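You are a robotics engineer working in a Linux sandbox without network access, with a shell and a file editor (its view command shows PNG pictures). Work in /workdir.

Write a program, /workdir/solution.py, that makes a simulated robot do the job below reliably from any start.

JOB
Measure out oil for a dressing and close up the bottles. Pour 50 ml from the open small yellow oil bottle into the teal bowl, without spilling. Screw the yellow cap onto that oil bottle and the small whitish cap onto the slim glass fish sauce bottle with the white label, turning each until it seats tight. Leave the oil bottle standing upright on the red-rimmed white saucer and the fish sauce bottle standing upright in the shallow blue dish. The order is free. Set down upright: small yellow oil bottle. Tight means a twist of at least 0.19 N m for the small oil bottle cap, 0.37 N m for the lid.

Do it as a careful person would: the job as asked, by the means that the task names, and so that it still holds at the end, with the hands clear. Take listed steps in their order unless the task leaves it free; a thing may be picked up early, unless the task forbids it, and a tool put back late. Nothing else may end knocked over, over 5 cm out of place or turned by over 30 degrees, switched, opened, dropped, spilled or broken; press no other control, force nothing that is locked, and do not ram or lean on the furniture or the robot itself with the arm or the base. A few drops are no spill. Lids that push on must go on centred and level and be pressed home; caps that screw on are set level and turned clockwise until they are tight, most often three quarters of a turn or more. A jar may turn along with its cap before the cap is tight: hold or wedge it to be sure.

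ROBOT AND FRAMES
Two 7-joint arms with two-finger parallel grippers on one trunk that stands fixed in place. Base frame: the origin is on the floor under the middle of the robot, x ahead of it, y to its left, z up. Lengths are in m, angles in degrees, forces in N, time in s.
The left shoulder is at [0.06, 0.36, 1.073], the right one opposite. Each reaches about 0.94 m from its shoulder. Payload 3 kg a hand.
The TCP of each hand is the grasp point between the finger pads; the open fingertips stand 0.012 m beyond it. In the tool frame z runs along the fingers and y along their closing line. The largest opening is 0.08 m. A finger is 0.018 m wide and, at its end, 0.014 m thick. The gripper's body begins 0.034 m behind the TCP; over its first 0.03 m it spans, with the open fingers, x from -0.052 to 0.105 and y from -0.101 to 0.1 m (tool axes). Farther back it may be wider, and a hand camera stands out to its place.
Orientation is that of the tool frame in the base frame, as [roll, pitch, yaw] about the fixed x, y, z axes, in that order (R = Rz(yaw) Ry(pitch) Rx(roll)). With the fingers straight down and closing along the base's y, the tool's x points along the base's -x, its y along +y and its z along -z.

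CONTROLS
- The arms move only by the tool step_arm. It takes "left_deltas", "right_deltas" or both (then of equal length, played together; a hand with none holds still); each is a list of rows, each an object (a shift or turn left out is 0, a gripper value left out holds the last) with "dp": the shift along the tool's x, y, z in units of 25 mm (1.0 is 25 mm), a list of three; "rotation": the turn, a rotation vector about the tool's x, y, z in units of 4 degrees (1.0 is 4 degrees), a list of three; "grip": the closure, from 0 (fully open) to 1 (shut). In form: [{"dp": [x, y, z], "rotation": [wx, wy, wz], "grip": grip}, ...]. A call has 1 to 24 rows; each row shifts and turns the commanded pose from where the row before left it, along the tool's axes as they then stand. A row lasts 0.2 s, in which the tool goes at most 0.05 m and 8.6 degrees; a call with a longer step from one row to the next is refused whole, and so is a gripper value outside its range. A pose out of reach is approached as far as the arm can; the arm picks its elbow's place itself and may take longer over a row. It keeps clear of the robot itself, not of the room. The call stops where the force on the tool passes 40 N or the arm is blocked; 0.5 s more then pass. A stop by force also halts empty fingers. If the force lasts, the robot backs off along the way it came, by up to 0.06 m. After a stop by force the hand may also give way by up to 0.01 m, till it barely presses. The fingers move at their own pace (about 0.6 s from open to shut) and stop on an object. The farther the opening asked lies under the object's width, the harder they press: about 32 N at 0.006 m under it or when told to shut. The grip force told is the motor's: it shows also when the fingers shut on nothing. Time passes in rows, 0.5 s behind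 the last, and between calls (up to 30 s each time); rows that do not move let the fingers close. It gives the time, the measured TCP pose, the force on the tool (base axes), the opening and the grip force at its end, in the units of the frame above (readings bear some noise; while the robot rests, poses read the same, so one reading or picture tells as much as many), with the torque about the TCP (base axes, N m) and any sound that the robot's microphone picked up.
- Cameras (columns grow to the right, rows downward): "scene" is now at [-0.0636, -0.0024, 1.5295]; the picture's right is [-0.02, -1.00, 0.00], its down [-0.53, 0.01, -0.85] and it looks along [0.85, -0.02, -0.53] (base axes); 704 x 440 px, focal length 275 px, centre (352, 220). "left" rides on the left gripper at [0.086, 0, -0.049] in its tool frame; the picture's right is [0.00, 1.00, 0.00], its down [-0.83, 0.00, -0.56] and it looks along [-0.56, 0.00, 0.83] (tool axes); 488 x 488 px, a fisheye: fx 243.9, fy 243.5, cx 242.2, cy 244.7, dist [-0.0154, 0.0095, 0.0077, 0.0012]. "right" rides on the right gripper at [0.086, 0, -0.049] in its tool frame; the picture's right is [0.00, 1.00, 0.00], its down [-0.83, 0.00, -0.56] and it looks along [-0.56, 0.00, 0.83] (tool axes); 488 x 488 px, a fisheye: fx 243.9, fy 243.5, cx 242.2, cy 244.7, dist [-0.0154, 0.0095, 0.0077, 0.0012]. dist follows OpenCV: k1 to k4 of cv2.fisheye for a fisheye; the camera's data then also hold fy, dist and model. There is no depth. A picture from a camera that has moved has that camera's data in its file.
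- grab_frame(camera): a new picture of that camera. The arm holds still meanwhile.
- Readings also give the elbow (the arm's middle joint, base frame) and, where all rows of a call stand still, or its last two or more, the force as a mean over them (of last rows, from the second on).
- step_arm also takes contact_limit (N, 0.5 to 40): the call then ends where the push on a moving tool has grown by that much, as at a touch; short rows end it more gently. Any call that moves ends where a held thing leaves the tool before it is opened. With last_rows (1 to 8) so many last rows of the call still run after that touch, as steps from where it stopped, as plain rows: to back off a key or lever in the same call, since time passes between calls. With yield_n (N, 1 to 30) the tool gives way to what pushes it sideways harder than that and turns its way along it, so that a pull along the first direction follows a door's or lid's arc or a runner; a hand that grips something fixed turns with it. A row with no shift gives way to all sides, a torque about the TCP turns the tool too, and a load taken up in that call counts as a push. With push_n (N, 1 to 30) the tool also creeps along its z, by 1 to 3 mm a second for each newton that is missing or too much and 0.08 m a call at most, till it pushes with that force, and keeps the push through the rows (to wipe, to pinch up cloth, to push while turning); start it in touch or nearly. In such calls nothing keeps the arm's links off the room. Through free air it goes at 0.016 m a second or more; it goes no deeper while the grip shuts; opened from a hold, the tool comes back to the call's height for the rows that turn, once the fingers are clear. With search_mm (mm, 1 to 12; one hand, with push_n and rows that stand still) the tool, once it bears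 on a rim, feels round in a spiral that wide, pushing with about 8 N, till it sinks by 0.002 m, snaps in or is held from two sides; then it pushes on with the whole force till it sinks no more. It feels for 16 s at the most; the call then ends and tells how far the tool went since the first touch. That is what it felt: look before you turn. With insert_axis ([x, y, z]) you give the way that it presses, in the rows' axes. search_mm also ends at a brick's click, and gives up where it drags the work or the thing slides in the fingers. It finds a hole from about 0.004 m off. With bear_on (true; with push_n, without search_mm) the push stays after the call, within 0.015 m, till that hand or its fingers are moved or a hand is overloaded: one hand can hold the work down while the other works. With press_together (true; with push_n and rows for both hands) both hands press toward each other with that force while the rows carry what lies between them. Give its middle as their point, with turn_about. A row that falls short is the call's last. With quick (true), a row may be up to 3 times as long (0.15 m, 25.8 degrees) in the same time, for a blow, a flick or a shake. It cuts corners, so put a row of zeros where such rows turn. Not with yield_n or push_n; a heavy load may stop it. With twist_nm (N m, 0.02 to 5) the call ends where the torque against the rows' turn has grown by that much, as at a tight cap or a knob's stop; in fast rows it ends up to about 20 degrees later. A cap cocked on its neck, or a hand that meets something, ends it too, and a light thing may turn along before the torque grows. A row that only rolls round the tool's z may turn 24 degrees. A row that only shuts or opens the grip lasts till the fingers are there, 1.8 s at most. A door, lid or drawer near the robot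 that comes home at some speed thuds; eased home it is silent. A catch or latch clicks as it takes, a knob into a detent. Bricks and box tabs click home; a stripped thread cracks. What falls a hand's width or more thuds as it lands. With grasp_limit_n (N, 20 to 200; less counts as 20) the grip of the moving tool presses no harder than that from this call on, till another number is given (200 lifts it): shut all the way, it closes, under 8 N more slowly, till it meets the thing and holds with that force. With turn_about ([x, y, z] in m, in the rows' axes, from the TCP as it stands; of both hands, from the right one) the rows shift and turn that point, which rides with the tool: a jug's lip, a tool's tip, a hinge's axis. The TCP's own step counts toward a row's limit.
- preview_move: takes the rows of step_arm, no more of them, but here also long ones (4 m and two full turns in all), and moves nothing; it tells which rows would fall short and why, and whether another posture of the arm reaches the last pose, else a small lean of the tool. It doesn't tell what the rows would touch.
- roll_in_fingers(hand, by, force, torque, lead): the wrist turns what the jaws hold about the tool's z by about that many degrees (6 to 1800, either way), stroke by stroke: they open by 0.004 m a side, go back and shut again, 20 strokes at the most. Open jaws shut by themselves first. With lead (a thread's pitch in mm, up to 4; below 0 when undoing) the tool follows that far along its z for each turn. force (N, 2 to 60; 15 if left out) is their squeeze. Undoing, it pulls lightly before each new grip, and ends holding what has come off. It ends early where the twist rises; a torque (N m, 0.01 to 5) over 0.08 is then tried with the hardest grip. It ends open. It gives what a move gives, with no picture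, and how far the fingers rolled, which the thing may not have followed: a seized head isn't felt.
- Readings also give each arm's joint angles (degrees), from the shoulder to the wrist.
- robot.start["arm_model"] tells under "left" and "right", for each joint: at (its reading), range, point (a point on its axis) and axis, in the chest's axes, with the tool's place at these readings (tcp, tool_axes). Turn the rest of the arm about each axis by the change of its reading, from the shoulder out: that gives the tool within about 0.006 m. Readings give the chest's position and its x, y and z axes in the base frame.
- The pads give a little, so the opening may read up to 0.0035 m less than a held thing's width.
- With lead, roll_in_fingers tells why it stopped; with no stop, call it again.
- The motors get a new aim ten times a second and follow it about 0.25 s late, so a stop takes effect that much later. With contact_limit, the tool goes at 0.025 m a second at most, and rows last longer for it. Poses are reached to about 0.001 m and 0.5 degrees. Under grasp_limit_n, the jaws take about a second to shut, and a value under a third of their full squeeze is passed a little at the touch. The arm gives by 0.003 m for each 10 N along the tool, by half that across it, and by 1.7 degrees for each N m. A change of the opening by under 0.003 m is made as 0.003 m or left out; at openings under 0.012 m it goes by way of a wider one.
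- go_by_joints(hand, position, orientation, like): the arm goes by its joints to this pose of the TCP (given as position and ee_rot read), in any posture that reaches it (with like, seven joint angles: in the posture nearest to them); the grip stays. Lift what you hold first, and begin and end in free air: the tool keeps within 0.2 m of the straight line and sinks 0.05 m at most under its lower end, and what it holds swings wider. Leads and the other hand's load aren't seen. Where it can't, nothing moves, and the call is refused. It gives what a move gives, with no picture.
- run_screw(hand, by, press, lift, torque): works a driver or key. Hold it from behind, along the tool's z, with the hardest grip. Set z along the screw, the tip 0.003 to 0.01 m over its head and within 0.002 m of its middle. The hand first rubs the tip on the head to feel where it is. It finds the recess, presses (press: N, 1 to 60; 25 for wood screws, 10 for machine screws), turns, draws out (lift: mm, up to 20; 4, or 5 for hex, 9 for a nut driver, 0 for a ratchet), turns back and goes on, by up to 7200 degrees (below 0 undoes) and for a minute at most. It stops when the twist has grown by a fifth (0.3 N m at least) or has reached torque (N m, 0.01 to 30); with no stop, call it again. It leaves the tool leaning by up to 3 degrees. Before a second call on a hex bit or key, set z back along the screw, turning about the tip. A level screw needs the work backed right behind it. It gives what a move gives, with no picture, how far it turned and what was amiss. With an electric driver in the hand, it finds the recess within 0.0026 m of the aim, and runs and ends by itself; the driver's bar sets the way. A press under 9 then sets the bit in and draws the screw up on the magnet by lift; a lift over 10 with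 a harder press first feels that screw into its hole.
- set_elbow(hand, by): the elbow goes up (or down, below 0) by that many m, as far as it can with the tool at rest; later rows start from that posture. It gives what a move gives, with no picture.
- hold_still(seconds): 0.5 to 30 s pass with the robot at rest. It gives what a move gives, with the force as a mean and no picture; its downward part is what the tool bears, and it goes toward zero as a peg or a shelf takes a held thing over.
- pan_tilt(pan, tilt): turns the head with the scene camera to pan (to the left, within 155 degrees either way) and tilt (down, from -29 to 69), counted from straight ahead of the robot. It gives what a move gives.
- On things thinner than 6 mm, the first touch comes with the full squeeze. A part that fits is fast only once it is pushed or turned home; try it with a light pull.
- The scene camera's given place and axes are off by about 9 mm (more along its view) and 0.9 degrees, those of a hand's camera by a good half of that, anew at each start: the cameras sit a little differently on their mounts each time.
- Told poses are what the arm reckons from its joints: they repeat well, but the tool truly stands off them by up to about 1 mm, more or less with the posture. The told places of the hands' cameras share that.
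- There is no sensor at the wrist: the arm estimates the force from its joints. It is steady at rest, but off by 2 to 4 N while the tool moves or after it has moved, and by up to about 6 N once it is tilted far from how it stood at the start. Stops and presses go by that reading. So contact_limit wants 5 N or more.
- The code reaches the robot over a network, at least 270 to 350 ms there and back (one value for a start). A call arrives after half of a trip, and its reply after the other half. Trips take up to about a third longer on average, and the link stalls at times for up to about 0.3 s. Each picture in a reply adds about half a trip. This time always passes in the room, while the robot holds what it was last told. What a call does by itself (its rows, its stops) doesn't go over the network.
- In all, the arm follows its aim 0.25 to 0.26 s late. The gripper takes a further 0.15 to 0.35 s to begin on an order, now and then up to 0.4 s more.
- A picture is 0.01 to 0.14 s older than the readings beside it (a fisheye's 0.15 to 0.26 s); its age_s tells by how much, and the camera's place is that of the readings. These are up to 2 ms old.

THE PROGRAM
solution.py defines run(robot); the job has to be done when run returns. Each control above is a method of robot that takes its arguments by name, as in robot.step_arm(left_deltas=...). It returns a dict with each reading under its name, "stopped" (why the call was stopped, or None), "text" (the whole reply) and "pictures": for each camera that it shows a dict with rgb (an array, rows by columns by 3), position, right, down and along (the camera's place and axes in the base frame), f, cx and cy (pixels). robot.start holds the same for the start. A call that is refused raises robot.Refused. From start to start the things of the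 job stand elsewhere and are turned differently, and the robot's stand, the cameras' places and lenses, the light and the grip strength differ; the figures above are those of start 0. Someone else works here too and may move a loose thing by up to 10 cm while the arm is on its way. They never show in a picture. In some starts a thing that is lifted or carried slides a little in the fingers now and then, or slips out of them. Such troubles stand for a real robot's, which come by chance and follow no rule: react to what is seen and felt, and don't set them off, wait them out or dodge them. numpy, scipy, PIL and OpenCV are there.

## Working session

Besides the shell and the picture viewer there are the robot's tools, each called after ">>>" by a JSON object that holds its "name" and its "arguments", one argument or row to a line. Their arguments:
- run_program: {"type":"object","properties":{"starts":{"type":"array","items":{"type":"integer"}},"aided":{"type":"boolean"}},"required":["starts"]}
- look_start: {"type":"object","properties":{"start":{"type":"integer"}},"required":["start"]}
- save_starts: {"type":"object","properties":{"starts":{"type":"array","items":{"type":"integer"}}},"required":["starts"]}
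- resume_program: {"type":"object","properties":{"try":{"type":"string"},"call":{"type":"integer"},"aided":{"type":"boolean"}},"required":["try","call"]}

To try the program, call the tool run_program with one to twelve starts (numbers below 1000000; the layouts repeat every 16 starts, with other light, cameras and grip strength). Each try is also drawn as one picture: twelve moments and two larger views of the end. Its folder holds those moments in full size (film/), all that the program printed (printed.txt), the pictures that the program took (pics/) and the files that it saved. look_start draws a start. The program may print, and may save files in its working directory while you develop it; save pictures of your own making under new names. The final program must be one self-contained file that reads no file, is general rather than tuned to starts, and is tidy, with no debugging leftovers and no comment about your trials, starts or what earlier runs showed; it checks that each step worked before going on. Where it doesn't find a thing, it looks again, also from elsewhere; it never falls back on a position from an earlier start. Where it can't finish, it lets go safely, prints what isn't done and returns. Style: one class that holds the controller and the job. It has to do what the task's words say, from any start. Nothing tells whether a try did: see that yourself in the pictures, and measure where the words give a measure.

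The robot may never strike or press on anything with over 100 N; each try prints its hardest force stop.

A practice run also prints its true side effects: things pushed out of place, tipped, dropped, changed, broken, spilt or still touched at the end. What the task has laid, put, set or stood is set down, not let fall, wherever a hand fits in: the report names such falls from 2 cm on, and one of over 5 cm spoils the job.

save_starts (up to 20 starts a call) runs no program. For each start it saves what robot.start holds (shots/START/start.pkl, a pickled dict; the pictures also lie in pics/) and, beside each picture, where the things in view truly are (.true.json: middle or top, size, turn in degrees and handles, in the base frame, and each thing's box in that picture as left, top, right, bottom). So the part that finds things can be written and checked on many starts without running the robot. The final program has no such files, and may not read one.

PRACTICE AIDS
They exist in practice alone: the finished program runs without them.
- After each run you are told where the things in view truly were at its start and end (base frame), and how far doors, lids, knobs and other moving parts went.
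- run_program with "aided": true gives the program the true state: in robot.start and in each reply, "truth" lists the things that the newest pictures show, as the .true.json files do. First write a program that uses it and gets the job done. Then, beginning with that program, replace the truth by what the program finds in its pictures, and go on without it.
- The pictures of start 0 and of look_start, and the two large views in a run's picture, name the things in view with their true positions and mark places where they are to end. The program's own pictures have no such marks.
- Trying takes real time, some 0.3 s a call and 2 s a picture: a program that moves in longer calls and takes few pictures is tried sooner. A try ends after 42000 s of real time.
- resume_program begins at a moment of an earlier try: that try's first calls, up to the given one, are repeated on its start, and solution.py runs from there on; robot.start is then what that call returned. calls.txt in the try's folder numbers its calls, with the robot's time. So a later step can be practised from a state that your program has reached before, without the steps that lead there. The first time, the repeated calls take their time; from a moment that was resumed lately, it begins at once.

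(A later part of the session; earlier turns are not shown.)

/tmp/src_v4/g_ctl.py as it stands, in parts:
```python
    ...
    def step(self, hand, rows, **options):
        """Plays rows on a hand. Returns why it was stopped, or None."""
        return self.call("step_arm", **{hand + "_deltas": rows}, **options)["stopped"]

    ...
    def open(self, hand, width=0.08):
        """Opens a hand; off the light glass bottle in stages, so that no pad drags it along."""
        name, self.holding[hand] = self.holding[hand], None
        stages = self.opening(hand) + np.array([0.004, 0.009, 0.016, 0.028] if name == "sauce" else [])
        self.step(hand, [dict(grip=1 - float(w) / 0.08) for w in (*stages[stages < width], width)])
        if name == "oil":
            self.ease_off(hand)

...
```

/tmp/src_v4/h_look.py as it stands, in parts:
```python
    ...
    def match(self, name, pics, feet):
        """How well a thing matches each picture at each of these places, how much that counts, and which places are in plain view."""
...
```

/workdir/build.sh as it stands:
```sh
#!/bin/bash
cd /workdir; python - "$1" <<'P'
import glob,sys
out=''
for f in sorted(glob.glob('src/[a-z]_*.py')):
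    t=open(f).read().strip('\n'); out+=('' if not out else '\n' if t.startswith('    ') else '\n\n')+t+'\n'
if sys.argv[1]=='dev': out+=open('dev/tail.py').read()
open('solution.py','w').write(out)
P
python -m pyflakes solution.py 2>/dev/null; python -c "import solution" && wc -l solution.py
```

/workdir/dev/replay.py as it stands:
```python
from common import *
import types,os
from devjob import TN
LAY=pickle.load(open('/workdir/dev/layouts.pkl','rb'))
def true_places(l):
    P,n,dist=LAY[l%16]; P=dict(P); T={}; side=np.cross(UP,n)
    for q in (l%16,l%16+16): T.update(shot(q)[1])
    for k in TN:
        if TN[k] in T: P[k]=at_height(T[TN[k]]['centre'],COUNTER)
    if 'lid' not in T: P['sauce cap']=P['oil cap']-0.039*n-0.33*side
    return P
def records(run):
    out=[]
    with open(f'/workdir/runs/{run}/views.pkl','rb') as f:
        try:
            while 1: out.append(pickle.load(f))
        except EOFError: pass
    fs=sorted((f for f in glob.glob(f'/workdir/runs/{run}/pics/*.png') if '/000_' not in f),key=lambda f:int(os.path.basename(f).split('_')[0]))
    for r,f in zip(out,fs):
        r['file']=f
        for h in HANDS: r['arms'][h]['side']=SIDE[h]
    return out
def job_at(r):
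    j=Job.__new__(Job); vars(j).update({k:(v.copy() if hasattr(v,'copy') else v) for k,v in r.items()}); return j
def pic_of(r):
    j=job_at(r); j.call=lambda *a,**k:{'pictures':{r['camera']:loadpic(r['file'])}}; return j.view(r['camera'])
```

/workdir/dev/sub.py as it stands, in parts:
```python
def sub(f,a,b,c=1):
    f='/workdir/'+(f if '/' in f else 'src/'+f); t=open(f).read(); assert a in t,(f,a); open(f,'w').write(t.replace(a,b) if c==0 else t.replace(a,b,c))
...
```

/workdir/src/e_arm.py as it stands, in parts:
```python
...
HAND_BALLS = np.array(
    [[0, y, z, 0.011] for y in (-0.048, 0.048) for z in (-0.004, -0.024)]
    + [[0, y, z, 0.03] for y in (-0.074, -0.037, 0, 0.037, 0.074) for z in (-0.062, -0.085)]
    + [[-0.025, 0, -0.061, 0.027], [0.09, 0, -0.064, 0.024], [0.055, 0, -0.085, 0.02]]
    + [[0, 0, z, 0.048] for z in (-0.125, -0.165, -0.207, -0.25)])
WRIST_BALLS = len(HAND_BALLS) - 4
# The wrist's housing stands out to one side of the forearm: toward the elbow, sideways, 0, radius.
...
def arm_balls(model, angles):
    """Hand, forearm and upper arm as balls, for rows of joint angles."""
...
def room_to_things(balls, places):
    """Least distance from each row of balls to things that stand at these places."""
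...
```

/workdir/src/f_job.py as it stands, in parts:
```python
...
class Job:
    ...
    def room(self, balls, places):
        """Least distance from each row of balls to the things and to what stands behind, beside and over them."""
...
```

View /tmp/m.png

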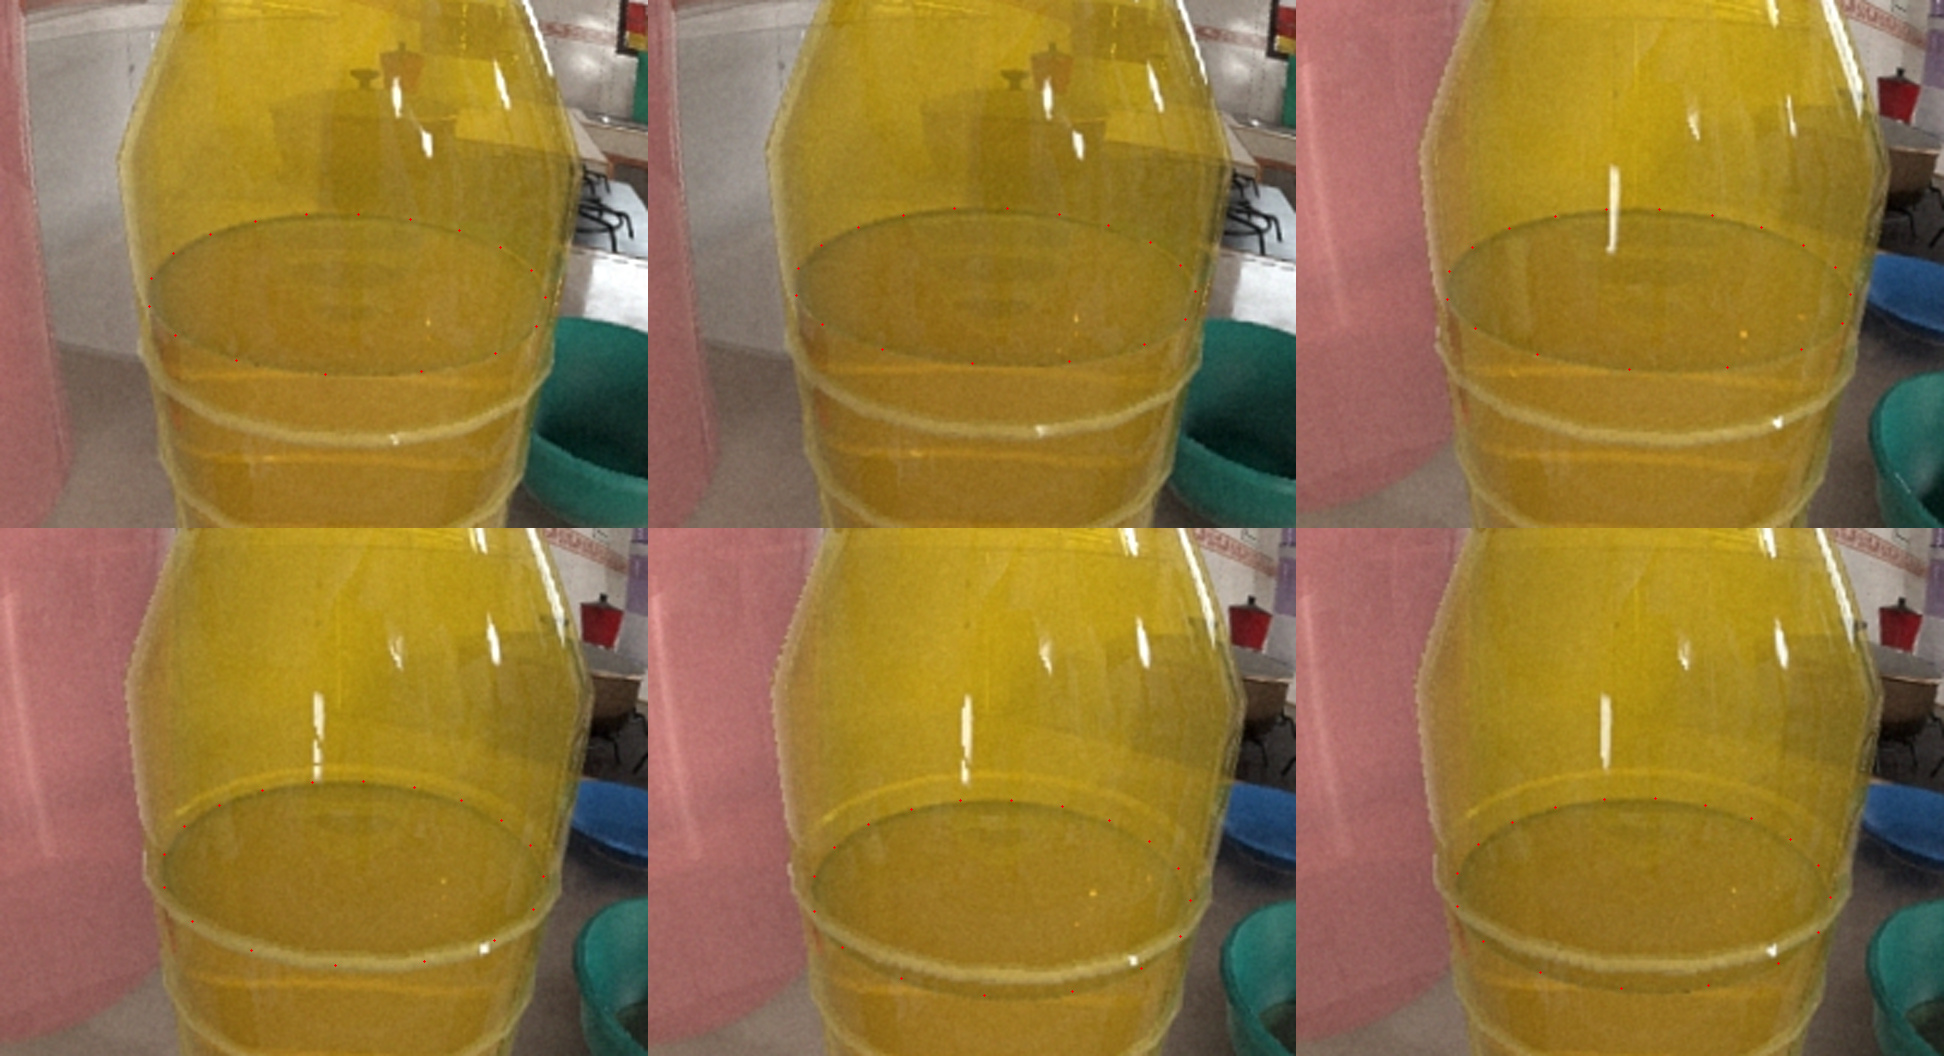

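```bash
cd /workdir/dev; grep -n -B1 "ROLL" ../runs/040_start310/log.txt | head -15 | cut -c1-200; grep -n -B1 "ROLL" ../runs/040_start321/log.txt | head -9 | cut -c1-200; sed -n 455,485p ../runs/040_start319/log.txt | grep -v TRACK | cut -c1-170
```

```text
78-55 step_ r t84.6 w35 [0.6321, 0.0488, 1.088] F [-0.7, 0.1, 7.3] Tz 0.29 0.57 g 0.0267 36.6 q [49, 30, -19, 76, 9, 76, 55] {'push_n': 8, 'twist_nm': 0.49}  
79:  ROLL 223 z 1.0880 
--
84-60 step_ r t94.2 w10 [0.6309, 0.0492, 1.0905] F [-0.1, 1.1, -0.4] Tz 0.1 0.84 g 0.0268 36.4 q [27, 29, 12, 76, -6, 76, -139] {'push_n': 8, 'twist_nm': 0.49} STOP stopped in row 4 (right hand): the 
85:  ROLL 26 z 1.0905 the amount asked; the commanded pose is now the measured one
--
90-65 step_ r t105.2 w32 [0.6314, 0.0479, 1.0906] F [-0.3, 0.4, -0.6] Tz 0.82 0.31 g 0.0266 36.8 q [30, 28, 8, 76, -4, 76, -99] {'twist_nm': 0.49}  
91:  ROLL 67 z 1.0906 
--
96-70 step_ r t112.6 w9 [0.6312, 0.0496, 1.0905] F [-1.0, -0.9, -0.8] Tz -0.17 0.97 g 0.0267 36.6 q [25, 29, 14, 76, -7, 76, -156] {'push_n': 8, 'twist_nm': 0.49} STOP stopped in row 3 (right hand): t
97:  ROLL 10 z 1.0905 the amount asked; the commanded pose is now the measured one
--
102-75 step_ r t119.3 w8 [0.6319, 0.0492, 1.0911] F [0.7, 1.5, -1.2] Tz 0.06 0.86 g 0.0268 37.2 q [24, 29, 16, 76, -8, 76, -162] {'twist_nm': 0.49} STOP stopped in row 3 (right hand): the torque grew 
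103:  ROLL 3 z 1.0911 the amount asked; the commanded pose is now the measured one
--
196-134 step_ r t194.0 w34 [0.6239, -0.0432, 1.0881] F [-2.2, -3.1, 7.3] Tz -0.1 -0.25 g 0.0268 35.0 q [44, 18, -17, 93, 5, 70, 57] {'push_n': 8, 'twist_nm': 0.49}  
197:  ROLL 226 z 1.0881 
--
202-139 step_ r t204.1 w12 [0.6237, -0.0424, 1.0904] F [-0.4, -1.1, 1.0] Tz -0.54 -0.12 g 0.0266 34.9 q [26, 17, 4, 93, -2, 70, -128] {'push_n': 8, 'twist_nm': 0.49} STOP stopped in row 5 (right hand)
203:  ROLL 41 z 1.0904 the amount asked; the commanded pose is now the measured one
--
208-144 step_ r t212.1 w12 [0.6241, -0.0427, 1.0902] F [0.6, -0.3, -0.5] Tz -0.44 -0.14 g 0.0268 34.5 q [23, 17, 8, 94, -3, 70, -148] {'twist_nm': 0.49} STOP stopped in row 5 (right hand): the torque 
209:  ROLL 19 z 1.0902 the amount asked; the commanded pose is now the measured one
--
310 pic right
311 pic right
  FIT sauce cap [ 0.6842 -0.067 ] 0.54
  FIT sauce cap [ 0.6925 -0.0636] 0.85
312 step_ r t449.8 w7 [0.6924, -0.0636, 0.9647] F [-1.0, -0.4, -1.1] Tz -0.12 -0.27 g 0.0798 0.0 q [23, 32, 3, 88, -2, 60, -179]   EXTRA ['hardest press of base, trunk or
313 pic right
  FIT sauce cap [ 0.692  -0.0644] 0.70
  FIT sauce cap [ 0.6695 -0.0716] 0.39
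314 step_ r t451.9 w8 [0.6921, -0.064, 0.9644] F [-0.8, -2.1, -0.7] Tz -0.07 -0.26 g 0.0479 0.1 q [23, 32, 3, 88, -2, 60, -179]   EXTRA ['hardest press of base, trunk or 
315 step_ r t453.3 w7 [0.692, -0.0634, 0.9335] F [0.9, -0.5, -0.2] Tz -0.08 -0.26 g 0.0479 0.1 q [22, 34, 3, 90, -2, 56, -179]   EXTRA ['hardest press of base, trunk or a
316 step_ r t455.2 w10 [0.6921, -0.0639, 0.9336] F [-0.3, -0.5, -0.3] Tz -0.08 -0.26 g 0.027 31.9 q [22, 34, 3, 90, -2, 56, -179] {'grasp_limit_n': 200}  EXTRA ['hardest 
317 step_ r t456.7 w7 [0.6922, -0.0639, 0.9335] F [-0.3, -0.6, -0.4] Tz -0.08 -0.27 g 0.0418 0.1 q [22, 34, 3, 90, -2, 56, -179]   EXTRA ['hardest press of base, trunk or
318 step_ r t460.1 w17 [0.692, -0.0633, 0.9339] F [-0.7, -0.2, -0.4] Tz -0.06 -0.27 g 0.0418 0.1 q [36, 35, -13, 90, 9, 56, -96]   EXTRA ['hardest press of base, trunk or
319 step_ r t462.0 w8 [0.692, -0.0635, 0.9336] F [-0.9, -0.2, -0.6] Tz -0.07 -0.24 g 0.027 32.1 q [36, 35, -13, 90, 9, 56, -96] {'grasp_limit_n': 200}  EXTRA ['hardest pr
320 step_ r t467.4 w30 [0.653, 0.0778, 1.1212] F [-1.3, -1.4, 1.2] Tz 0.03 -0.12 g 0.027 32.0 q [42, 38, -10, 55, 6, 86, -82]   EXTRA ['hardest press of base, trunk or ar
321 step_ r t468.5 w4 [0.6531, 0.0783, 1.1233] F [-0.4, -1.0, -0.9] Tz -0.1 -0.12 g 0.027 32.2 q [42, 39, -10, 54, 6, 87, -82]   EXTRA ['hardest press of base, trunk or a
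322 pic right
  NECK sauce [1.1 0.6] [0.6536 0.0787]
323 step_ r t472.8 w16 [0.6526, 0.0777, 1.1251] F [-1.0, -0.5, -0.8] Tz -0.09 -0.09 g 0.027 31.8 q [36, 38, 2, 54, -1, 87, -170]   EXTRA ['hardest press of base, trunk or
324 pic right
  NECK sauce [-0.6  1.2] [0.6529 0.0799]
  SLIDE -0.8
325 step_ r t474.6 w5 [0.6531, 0.0804, 1.1102] F [-0.7, -1.5, 0.4] Tz 0.06 -0.09 g 0.027 32.0 q [36, 38, 2, 56, -1, 85, -170]   EXTRA ['hardest press of base, trunk or ar
  SLIDE -0.8
326 step_ r t477.1 w9 [0.6531, 0.0801, 1.1011] F [0.3, -0.9, -0.5] Tz 0.12 -0.09 g 0.027 31.8 q [36, 38, 2, 58, -1, 84, -170] {'contact_limit': 6} STOP stopped in row 8 (
327 step_ r t479.4 w15 [0.6525, 0.0805, 1.0904] F [-1.0, -1.5, 1.5] Tz 0.08 -0.07 g 0.027 31.4 q [35, 38, 2, 61, -1, 82, -170] {'contact_limit': 6}  EXTRA ['hardest press
  SLIDE -0.8
328 step_ r t480.8 w7 [0.6526, 0.0803, 1.0882] F [-0.7, -1.1, 0.0] Tz 0.09 -0.1 g 0.0388 0.1 q [35, 38, 2, 61, -1, 81, -170]   EXTRA ['hardest press of base, trunk or arm
329 step_ r t481.9 w5 [0.6526, 0.0803, 1.0883] F [-0.7, -1.1, -0.1] Tz 0.09 -0.09 g 0.0388 0.0 q [35, 38, 2, 61, -1, 81, -170]   EXTRA ['hardest press of base, trunk or a
330 step_ r t482.9 w6 [0.6537, 0.0801, 1.091] F [-0.7, 0.3, -1.1] Tz -0.1 -0.08 g 0.0388 0.1 q [35, 38, 2, 60, -1, 82, -170]   EXTRA ['hardest press of base, trunk or arm
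```

```bash
cd /workdir/runs; ls -d */ | sed 's/_start/ /; s/\///' | awk '{a[$1]=a[$1]" "$2} END{for(k in a) print k":"a[k]}' | sort | tr '\n' ';'; echo; grep -H -E "Trouble.*(slip|slid)" */log.txt | sed 's/\/log.txt:Trouble://' ; grep -H "SLIDE" */log.txt | awk '$3>1.5' | sed 's/\/log.txt://' | tr '\n' ';'; cd ..; cat src/h_look.py
```

```text
002: 0;003: 0;004: 0;005: 0;006: 12 4 6 7;008: 0 112 128 144 16 160 176 32 48 64 80 96;009: 0 112 128 144 16 160 176 32 48 64 80 96;010: 1 17 22 23 33 38 39 49 55 6 7 71;011: 4 6;012: 11 12 13 15 17 19 2 21 24 26 30 4;013: 0 1 12 14 2 3 4 5 6 7 8 9;014: 4;015: 1 10 11 12 13 14 15 19 2 23 4 5;016: 14;017: 2;018: 23;019: 1 10 11 12 13 14 15 19 2 23 4 5;020: 0 1 14 19 2 23 5 8;021: 10 203 205 208 211 214 215 216 217 218 219 5;022: 10;023: 10;024: 10;025: 214;026: 203;027: 10;028: 10;029: 10;030: 10;031: 10;032: 10;033: 10;034: 10;035: 10;036: 10;037: 10;038: 203;039: 203;040: 310 311 312 313 314 315 316 317 318 319 320 321;
013_start4 the oil cap slipped out of the left hand.
015_start1 the oil bottle slipped out of the left hand.
015_start15 the oil bottle slid in the fingers.
015_start15 the oil bottle slipped out of the left hand.
015_start19 the oil bottle slipped out of the left hand.
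015_start2 the oil bottle slipped out of the left hand.
015_start2 the oil bottle slipped out of the left hand.
015_start23 the oil bottle slid in the fingers.
019_start1 the oil bottle slid in the fingers.
019_start1 the oil bottle slid in the fingers.
019_start11 the oil bottle slid in the fingers.
019_start11 the oil bottle slid in the fingers.
019_start12 the oil bottle slid in the fingers.
019_start12 the oil bottle slid in the fingers.
019_start12 the oil bottle slid in the fingers.
019_start13 the oil cap slipped out of the left hand.
019_start13 the oil cap slipped out of the left hand.
019_start19 the oil bottle slid in the fingers.
019_start2 the oil bottle slid in the fingers.
019_start2 the oil bottle slid in the fingers.
019_start2 the fish sauce bottle slipped out of the left hand.
019_start2 the oil bottle slid in the fingers.
019_start23 the oil bottle slid in the fingers.
019_start5 the oil bottle slid in the fingers.
019_start5 the oil bottle slid in the fingers.
019_start5 the oil bottle slid in the fingers.
019_start5 the oil bottle slid in the fingers.
021_start203 the oil bottle slid in the fingers.
021_start203 the oil bottle slid in the fingers.
021_start203 the oil cap slipped out of the left hand.
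021_start211 the oil cap slipped out of the left hand.
021_start211 the sauce cap slipped out of the right hand.
021_start211 the fish sauce bottle slipped out of the right hand.
021_start217 the oil bottle slid in the fingers.
021_start219 the oil bottle slid in the fingers.
021_start219 the oil bottle slid in the fingers.
021_start219 the oil cap slipped out of the left hand.
021_start219 the oil bottle slid in the fingers.
040_start310 the oil bottle slid in the fingers.
040_start310 the oil bottle slipped out of the left hand.
040_start310 the oil bottle slid in the fingers.
040_start317 the oil bottle slid in the fingers.
021_start211  SLIDE 1.8;021_start219  SLIDE 3.6;021_start219  SLIDE 3.6;021_start219  SLIDE 3.6;040_start317  SLIDE 3.4;040_start317  SLIDE 3.4;040_start317  SLIDE 3.4;    # ------------------------------------------------------------ looking

    def view(self, camera):
        """A new picture, in which what the arms and their bottles cover counts as not shown."""
        raw = self.call("grab_frame", camera=camera)["pictures"][camera]
        pic = with_layers(placed(raw, self.offsets.get(camera)), self.casts[camera])
        if camera == "scene":
            pic["axes"] = turn(self.scene_turn) @ pic["axes"]
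        for hand in HANDS:
            balls = arm_balls(self.arms[hand], self.angles(hand)[None])[0]
            if hand == camera:
                balls = np.delete(balls, range(4, len(HAND_BALLS)), 0)
            elif self.holding[hand] in CAP:
                position, tool = self.pose(hand)
                balls = np.vstack([balls, carried(bottle_balls(self.holding[hand]), position[None], tool[None])[0]])
            pic = without(pic, balls + [0, 0, 0, 0.004])
        return pic

    def views(self):
        return [self.view(camera) for camera in ("scene", *HANDS) if not self.holding.get(camera)]

    def past_bottles(self, pic, name):
        """A picture in which the bottles that may hide a thing count as not shown."""
        balls = [standing_balls(other, place) + [0, 0, 0, 0.004] for other, place in self.but(name).items()
                 if other in CAP and (name not in self.places or gap(place, pic["position"]) < gap(self.places[name], pic["position"]) + 0.15)]
        return without(pic, np.reshape(balls, (-1, 4)))

    def match(self, name, pics, feet):
        """How well a thing matches each picture at each of these places, how much that counts, and which places are in plain view."""
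        scores, in_view = np.stack([likeness(self.past_bottles(pic, name), name, feet) for pic in pics], 1)
        for other, place in self.but(STAND.get(name), *self.holding.values()).items():
            if RADIUS[other] > RADIUS[name]:
                scores *= np.linalg.norm((feet - place)[:, :2], axis=1) > RADIUS[name] + RADIUS[other] - 0.02
        distances = cdist([pic["position"] for pic in pics], feet)
        weights = np.maximum(in_view, 0.05) / (0.05 + distances ** 2)
        return scores * ramp(in_view, 0, 0.05), weights / weights.sum(0), np.any((in_view > 0.9) & (distances < 0.85), 0)

    def note(self, name, place, pics):
        """Notes where a thing was found; a large thing's place is bettered by its outlines in the hand cameras' pictures."""
        on_stand = STAND.get(name) in self.places and gap(place, self.places[STAND[name]]) < 0.04
        place = at_height(place, COUNTER + DISH_BOTTOM * on_stand)
        fits = [(*fit_place(pic, name, place), np.linalg.norm(place - pic["position"])) for pic in pics
                if "dist" in pic and RADIUS[name] > 0.03]
        fits = [(foot, distance ** -2) for foot, share, distance in fits if share > 0.6 and gap(foot, place) < 0.025]
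        self.places[name] = np.average([place] + [foot for foot, _ in fits], 0, [2.0] + [weight for _, weight in fits])
        self.missing.discard(name)

    def search(self, pics):
        """Looks for the missing things all over the worktop, the plainest first."""
        for name in ("bowl", "oil", "dish", "saucer", "sauce", "oil cap", "sauce cap"):
            if name not in self.missing:
                continue
            if self.inward is None:
                feet = grid_around(np.array([0.7, 0.1, COUNTER]), 0.9, 0.01)
                feet = feet[(feet[:, 0] > 0.3) & (feet[:, 0] < 1.15)]
            else:
                feet = grid_around(at_height(np.mean(list(self.places.values()), 0), COUNTER), 0.75, 0.005)
                feet = feet[(self.depth(feet) > 0.012) & (self.depth(feet) < 0.47)]
                if name != "saucer" and "saucer" in self.places:
                    feet = feet[self.room(np.c_[feet, np.zeros(len(feet))][:, None], {}) > 0]
            scores, weights, _ = self.match(name, pics, feet)
            score = np.sum(scores * weights, 0)
            if name in self.places:
                score += 0.1 * (np.linalg.norm(feet - self.places[name], axis=1) < 0.13)
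            if score.max() > 0.42:
                self.note(name, feet[score.argmax()], pics)
            if name == "dish" and self.inward is None:
                return

    def track(self, pics):
        """Looks for each thing around its last place. Returns those that were moved, and those not seen at all."""
        moved, gone = [], []
        settled = [thing for name in CAP if ("stand", name) not in self.to_do for thing in (name, STAND[name])]
        for name, place in self.but(*self.missing, *self.holding.values(), *settled).items():
            feet = grid_around(place, 0.125, 0.004)
            feet = np.vstack([place, feet[self.depth(feet) > min(0.01, self.depth(place) - 0.01)]])
            scores, weights, plain = self.match(name, pics, feet)
            score = np.sum(scores * weights, 0)
            sights = np.array([[place - pic["position"]] for pic in pics])
            in_line = np.linalg.norm(np.cross(feet - place, unit(sights)), axis=2) < 0.009 + 0.015 * np.linalg.norm(sights, axis=2)
            stayed = max(scores.max(1, where=in_line, initial=-1) @ weights[:, 0],
                         score[np.linalg.norm(feet - place, axis=1) < 0.018].max(), -1 if plain[0] else 0.5)
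            if score.max() > max(0.45, stayed + 0.2 + 0.1 * self.moves[name]):
                self.note(name, feet[score.argmax()], pics)
                self.moves[name] += 1
                moved.append(name)
            elif stayed < 0.15 - 0.1 * self.moves[name]:
                self.moves[name] += 1
                gone.append(name)
        return moved, gone

    def watch(self):
        """Checks, in the midst of a step, that the things still stand where the plan took them to be."""
        moved, gone = self.track(self.views())
        if moved or gone:
            raise RuntimeError(f"the {TITLE[(moved + gone)[0]]} is no longer where it was")

    def locate(self, hand, name):
        """Finds a thing's exact place from near by. Returns the picture."""
        pic, place = self.past_bottles(self.view(hand), name), self.places[name]
        feet = grid_around(place, 0.03, 0.002)
        scores = likeness(pic, name, feet)[0]
        likeliest = feet[np.argmax(scores - np.linalg.norm(feet - place, axis=1))]
        foot, share = max((fit_place(pic, name, start) for start in (place, likeliest)), key=lambda fit: fit[1])
        labelled = name == "sauce" and np.any(scores[np.linalg.norm(feet - foot, axis=1) < 0.01] > 0.45)
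        if share < (0.45 if name == "oil" else 0.15 if labelled else 0.35):
            self.missing.add(name)
            raise RuntimeError(f"the {TITLE[name]} can't be made out where it should be")
        self.places[name] = foot
        if gap(foot, place) > 0.022:
            raise RuntimeError(f"the {TITLE[name]} is no longer where it was")
        return pic

    def peek(self):
        """Pictures from above the worktop's edge, at places all along it."""
        pics, along = [], np.cross(UP, self.inward)
        middle = np.mean(list(self.places.values()), 0) @ along
        for hand, sides in zip(HANDS, ((0.35, 0.1), (-0.35, -0.1))):
            for side in sides:
                spot = at_height((self.edge + 0.03) * self.inward + (middle + side) * along, HOVER)
                shoulder = at_height(self.arms[hand]["point"][1], HOVER)
                position = shoulder + (spot - shoulder) * min(1, 0.6 / gap(spot, shoulder))
                tool = down_axes(heading_of(spot + 0.15 * self.inward - position))
                angles, margin = inverse(self.arms[hand], self.rests[hand][None], position[None], tool[None], 25, 0.0)
                if margin[0] > 4 and room_to_balls(arm_balls(self.arms[hand], angles), self.resting_balls(OTHER[hand]))[0] > 0.04:
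                    self.swing(hand, angles[0])
                    pics.append(self.view(hand))
            self.withdraw()
        return pics

    def get_bearings(self):
        """Finds the worktop's edge by the plainest things on it, and takes the arms to rest. Returns the pictures."""
        pics = [self.view(hand) for hand in HANDS]
        self.search(pics)
        if len(self.places) < 3:
            self.search(pics + [self.view("scene")])
        if not self.places:
            raise RuntimeError("none of the things is in sight")
        self.inward, self.edge = find_edge(pics, np.array(list(self.places.values())))
        self.choose_rests()
        for hand in HANDS:
            self.ways_out[hand] = []
        self.withdraw()
        return pics

    def align_scene(self):
        """Turns the scene camera's axes till its picture agrees with the things' places."""
        pic = self.view("scene")
        pic.update({layer: cv2.GaussianBlur(pic[layer], (0, 0), 1.5) for layer in ("teal", "blue", "oil", "rim", "pale", "body")})

        def mismatch(vector):
            turned = dict(pic, axes=turn(vector) @ pic["axes"])
            return -sum(likeness(turned, name, place[None])[0][0] for name, place in self.places.items())

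        self.scene_turn = self.scene_turn + descend(mismatch, np.zeros(3), 0.8)

    def survey(self):
        """Brings all places up to date, with the arms at rest."""
        first = self.inward is None
        pics = self.get_bearings() + [self.view(hand) for hand in HANDS] if first else self.views()
        self.missing.update(self.track(pics)[1])
        if first:
            self.search(pics)
            self.align_scene()
        if self.missing:
            self.search(pics + self.peek())
        if "bowl" not in self.missing:
            self.note("bowl", self.places["bowl"], pics)
```

```bash
cd /workdir/runs; for d in 013_start4 019_start13 021_start203 021_start211 021_start219; do echo "== $d"; grep -n -E "cap slipped|held thing|TRUTH MOVED .* cap|^STEP" $d/log.txt | grep -B2 -A3 "cap slipped" | cut -c1-150; done
```

```text
== 013_start4
588:    TRUTH MOVED oil cap [0.665, 0.07, 1.192] [0.664, 0.229, 0.927] 0
638:409 step_ l t612.4 w8 [0.6641, 0.2289, 1.0671] F [-0.9, 0.8, -2.5] Tz 0.08 -0.18 g 0.0 24.1 q [-3, 13, 16, 103, -4, 65, -117]  STOP stopped in row
640:Trouble: the oil cap slipped out of the left hand.
652:    TRUTH MOVED oil cap [0.664, 0.229, 0.927] [0.665, 0.238, 0.927] 0
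662:STEP cap oil () t648 w3848 plan 0s {'rating': 1.54, 'capper': 'left', 'cost': 0.0, 'heading': 63.8, 'hand': 'right', 'height': 0.11} bowl[3.9 4.7]
762:STEP carry oil ('saucer',) t753 w4372 plan 0s {'rating': 1.1, 'hand': 'left', 'heading': -56.2, 'height': 0.1, 'end': -36.2, 'cost': 0.05} bowl[3.
== 019_start13
272:STEP cap oil  l t234 w3596 plan 0s {'rating': 1.04, 'hand': 'left', 'heading': -87.87, 'height': 0.11, 'cost': 0.0, 'name': 'oil'} bowl[-3.5 -4.5]
329:200 step_ l t281.7 w24 [0.6943, 0.1636, 1.2302] F [-0.8, 2.3, -2.5] Tz -0.02 0.15 g 0.0 23.8 q [6, 23, 16, 64, -6, 94, -121]  STOP stopped in row 
331:Trouble: the oil cap slipped out of the left hand.
343:    TRUTH MOVED oil cap [0.717, 0.21, 0.927] [0.7, 0.174, 0.927] 0
353:STEP cap oil  l t318 w4016 plan 0s {'rating': 0.87, 'hand': 'left', 'heading': -91.01, 'height': 0.11, 'cost': 0.0, 'name': 'oil'} bowl[-4.2 -4.8]
371:STEP cap oil  l t332 w4104 plan 0s {'rating': 0.87, 'hand': 'left', 'heading': -91.01, 'height': 0.11, 'cost': 0.0, 'name': 'oil'} bowl[-4.1 -4.9]
428:269 step_ l t377.6 w10 [0.6995, 0.1728, 1.0251] F [1.6, -0.7, -2.7] Tz -0.14 0.3 g 0.0 25.8 q [1, 24, 18, 94, -8, 63, -160]  STOP stopped in row 4
430:Trouble: the oil cap slipped out of the left hand.
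442:    TRUTH MOVED oil cap [0.7, 0.174, 0.927] [0.693, 0.178, 0.927] 0
452:STEP cap oil  l t413 w4524 plan 0s {'rating': 0.79, 'hand': 'left', 'heading': -91.01, 'height': 0.11, 'cost': 0.0, 'name': 'oil'} bowl[-4.2 -5.2]
552:    TRUTH MOVED oil cap [0.636, 0.035, 1.194] [0.637, 0.034, 1.162] 0
== 021_start203
377:STEP cap oil  l t351 w2657 plan 0s {'rating': 0.75, 'hand': 'left', 'heading': 122.45, 'height': 0.11, 'cost': 0.0, 'name': 'oil'} bowl[-1.   0.8]
434:261 step_ l t403.4 w25 [0.5228, 0.4105, 1.2314] F [1.1, 1.1, 1.9] Tz 0.02 0.31 g 0.0 28.4 q [-8, -17, 2, 113, 1, 84, 0]  STOP stopped in row 19 (l
436:Trouble: the oil cap slipped out of the left hand.
450:    TRUTH MOVED oil cap [0.385, 0.564, 0.927] [0.466, 0.425, 0.927] 0
458:STEP cap oil  l t441 w3098 plan 0s {'rating': 0.84, 'hand': 'left', 'heading': -20.7, 'height': 0.11, 'cost': 0.0, 'name': 'oil'} bowl[-0.7  0.6] 
560:    TRUTH MOVED oil cap [0.669, 0.248, 1.196] [0.343, -0.257, 1.296] 108
== 021_start211
221:STEP cap oil  l t173 w1634 plan 0s {'rating': 1.1, 'hand': 'left', 'heading': -55.58, 'height': 0.11, 'cost': 0.0, 'name': 'oil'} bowl[ 0.8 -8. ] 
278:163 step_ l t222.8 w16 [0.7071, 0.2095, 1.23] F [-2.7, 1.9, -0.1] Tz 0.05 0.01 g 0.0 22.7 q [2, 23, 16, 64, -6, 93, -106]  STOP stopped in row 15 
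280:Trouble: the oil cap slipped out of the left hand.
301:STEP shift_cap sauce cap  r t259 w2065 plan 16s {'rating': 0.81, 'heading': 157.54, 'cost': 0.04, 'hand': 'right', 'name': 'sauce cap'} bowl[ 0.3 
322:197 step_ r t293.8 w6 [0.704, -0.0903, 1.0374] F [-0.6, -0.2, 0.1] Tz -0.16 0.0 g 0.0 30.8 q [22, 28, 1, 84, -1, 68, -135]  STOP stopped in row 4 
324:Trouble: the sauce cap slipped out of the right hand.
342:STEP shift_cap sauce cap  r t322 w2408 plan 15s {'rating': 0.81, 'heading': 52.8, 'cost': 0.11, 'hand': 'right', 'name': 'sauce cap'} bowl[ 0.3 -8
381:    TRUTH MOVED sauce cap [0.705, -0.09, 0.929] [0.69, -0.253, 0.929] 0
386:STEP carry sauce  r t396 w2790 plan 4s {'rating': 0.81, 'hand': 'right', 'heading': 56.0, 'height': 0.13, 'end': 56.0, 'cost': 0.37, 'name': 'sauc
== 021_start219
491:STEP cap oil  l t475 w3078 plan 0s {'rating': 0.76, 'hand': 'left', 'heading': 121.4, 'height': 0.11, 'cost': 0.0, 'name': 'oil'} bowl[ 1.7 -3.9] 
548:327 step_ l t529.2 w21 [0.4714, 0.4689, 1.2309] F [0.0, 1.0, 0.5] Tz 0.26 -0.28 g 0.0 22.6 q [-12, -24, -2, 120, -1, 84, 2]  STOP stopped in row 1
550:Trouble: the oil cap slipped out of the left hand.
562:    TRUTH MOVED oil cap [0.385, 0.564, 0.927] [0.443, 0.501, 0.927] 0
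572:STEP cap oil  l t567 w3531 plan 0s {'rating': 1.02, 'hand': 'left', 'heading': 109.6, 'height': 0.11, 'cost': 0.0, 'name': 'oil'} bowl[ 1.9 -3.9] 
675:STEP carry sauce  l t680 w4126 plan 9s {'rating': 0.83, 'hand': 'left', 'heading': 80.52, 'height': 0.13, 'end': 130.52, 'cost': 0.13, 'name': 'sa
```

```bash
cd /workdir/dev; cat > x.py <<'E'
from sub import *
sub('e_arm.py','''[0.055, 0, -0.085, 0.02]]
''','''[0.055, 0, -0.085, 0.02]]
    + [[0, y, -0.125, 0.026] for y in (-0.06, 0.06)]
''')
E
python x.py; cat > g7.py <<'E'
from replay import *
for run in sorted(glob.glob('../runs/%s_start*'%sys.argv[1])):
    R=records(run[8:]); byn={r['n']:r for r in R}; ns=np.array(sorted(byn)); out=[]; step=''
    for l in open(run+'/log.txt'):
        if l.startswith('STEP'): step=l.split(' t')[0][5:]
        m=re.match(r'(\d+) (step_|go_by) (l|r) .* q (\[.*?\])',l)
        if not m or not step: continue
        r=byn[ns[ns<int(m[1])].max()]; j=job_at(r); h={'l':'left','r':'right'}[m[3]]
        b=arm_balls(j.arms[h],np.array([eval(m[4])],float))[0]; nm=step.split()[1]
        for k,p in list(j.places.items())+[('back',None)]:
            own=k.startswith(nm)
            d=(j.room(b[:,None],{}) if p is None else room_to_things(b[:,None],{k:p}))
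            if own: d[:WRIST_BALLS]=1
            out.append((round(d.min()*1000),k,int(d.argmin()),step.replace('  ',' '),int(m[1])))
    out.sort(); seen=set(); o=[x for x in out if not ((x[1],x[3]) in seen or seen.add((x[1],x[3])))]
    print(run[-3:],*o[:3])
print(WRIST_BALLS,len(HAND_BALLS))
E
python g7.py 040; ./par.sh t15.py $(seq 0 31) | sort -n > /tmp/after2.txt; cut -c1-210 /tmp/after2.txt | awk 'NR>16 || NR==11 || NR==12 || NR==14'
```

```text
310 (1, 'oil', 19, 'pour oil l', 178) (22, 'saucer', 14, 'carry oil saucer l', 560) (26, 'oil cap', 19, 'pour oil l', 322)
311 (1, 'sauce', 19, 'carry sauce r', 243) (6, 'oil', 19, 'pour oil l', 66) (14, 'saucer', 14, 'carry oil saucer l', 210)
312 (-11, 'oil', 19, 'pour oil l', 66) (7, 'oil', 19, 'carry oil l', 118) (15, 'sauce', 13, 'cap oil l', 192)
313 (12, 'oil', 19, 'pour oil l', 44) (13, 'saucer', 14, 'carry oil saucer l', 453) (24, 'oil cap', 5, 'cap sauce r', 215)
314 (-18, 'sauce', 21, 'carry sauce l', 108) (21, 'back', 4, 'carry oil saucer l', 338) (21, 'saucer', 14, 'carry oil saucer l', 343)
315 (-48, 'sauce', 19, 'carry sauce l', 388) (0, 'back', 4, 'carry oil saucer l', 598) (7, 'sauce', 23, 'cap sauce l', 315)
316 (-7, 'oil', 23, 'pour oil l', 40) (19, 'saucer', 14, 'carry oil saucer l', 258) (29, 'back', 4, 'carry oil saucer l', 255)
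317 (13, 'bowl', 14, 'shift_cap sauce cap r', 457) (16, 'oil cap', 19, 'pour oil l', 125) (17, 'oil', 19, 'pour oil l', 142)
318 (-31, 'oil', 19, 'pour oil l', 40) (11, 'saucer', 14, 'carry oil saucer l', 210) (18, 'sauce', 18, 'cap oil l', 96)
319 (-30, 'oil', 19, 'pour oil l', 40) (0, 'sauce', 23, 'pour oil l', 44) (16, 'saucer', 14, 'carry oil saucer l', 594)
320 (-20, 'oil', 19, 'pour oil l', 70) (23, 'dish', 12, 'cap sauce r', 365) (23, 'sauce', 19, 'carry sauce r', 316)
321 (-22, 'oil', 19, 'pour oil l', 40) (25, 'oil', 23, 'cap oil l', 292) (25, 'saucer', 14, 'carry oil saucer l', 387)
19 23
Still running in the background as job /tmp/bash_jobs.1000/7ff4c1214770 (pid 10587).
```

```bash
tail -n +14 /tmp/bash_jobs.1000/7ff4c1214770/stdout
```

```text
10 |pour l .76|MV s l .79|MV o l .79|cap o l .79|MV s l .68|put o l .68|MV sc l .89|MV s l .89|cap s l .89|put s l 1.60 46s
11 |pour l .61|MV o l .61|cap o l .75|MV s l .56|MV sc l .56|MV s l .69|cap s l .69|MV s l .58|MV o l .66|put s l .66|put o l .19 69s
13 |pour l .90|MV oc l .98|MV o l .98|cap o l 1.06|put o l .77|MV s r .64|MV sc r .64|cap s r .90|put s r 1.46 95s
16 sauce cap|pour l 1.24|MV o l 1.10|cap o l 1.10|put o l .77|MV s r .80|cap s r .80|put s r 1.60 13s
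17 saucer|pour l 1.04|cap s r .82|put s r 1.60|MV o l 1.04|cap o l 1.04|put o l .77 5s
18 dish|pour l .97|MV s l .63|cap s r .63|put s r 1.60|MV o r 1.01|cap o l 1.10|put o l .77 10s
19 bowl|pour l 1.60|MV o l .77|cap o l .77|put o l .77|MV s r 1.10|cap s r 1.10|put s r 1.60 7s
20 dish|pour r .61|MV o l 1.10|cap o l 1.10|put o l .77|MV s l .44|cap s r .44|put s r 1.60 20s
21 oil cap|pour l 1.51|MV sc l .84|MV s r 1.10|cap s l 1.10|put s r 1.46|MV o l .14|MV oc l .14|cap o l .86|put o l .77 105s
22 saucer|pour l .71|cap s r 1.00|put s r 1.60|MV o l 1.10|cap o l 1.10|put o l .77 9s
23 oil|pour l 1.41|MV o l 1.05|cap o l 1.05|put o l .77|MV s r 1.10|cap s r 1.10|put s r 1.30 10s
24 oil cap|pour l 1.43|MV o l .99|cap o l .99|put o l .77|MV s l 1.10|cap s r 1.10|put s r 1.25 15s
25 sauce cap|pour l .98|MV o l .49|cap o l .49|put o l .77|MV sc r .75|cap s r 1.10|put s r 1.39 30s
26 dish|pour l .76|MV s l .73|MV o l .73|cap o l .73|MV s l .77|put o l .77|MV sc l .86|MV s l .86|cap s l .86|put s l 1.60 39s
27 oil|pour l .57|MV o l .57|cap o l .75|MV s l .56|MV sc l .56|MV s l .69|cap s l .69|MV s l .58|MV o l .66|put s l .66|put o l .19 67s
28 bowl|pour l .62|MV o l .92|cap o l .92|put o l .72|MV s l 1.10|cap s r 1.10|put s r 1.60 12s
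29 dish|pour l .90|MV oc l 1.00|MV o l 1.00|cap o l 1.00|put o l .77|MV s r .20|MV s l .42|MV sc r .64|MV sc l .87|MV s l .87|cap s l .87|put s r 1.03 167s
30 oil|pour l 1.56|MV o l .90|cap o l .90|put o l .77|MV s l 1.09|cap s r 1.09|put s r 1.60 10s
31 sauce cap|MV s r 1.05|cap s r 1.05|put s r 1.60|pour l 1.27|MV o l 1.10|cap o l 1.10|put o l .77 5s
```

```bash
cd /workdir; ./build.sh dev; rm -rf /tmp/src_v5; cp -r src /tmp/src_v5
```

```text
1724 solution.py
```

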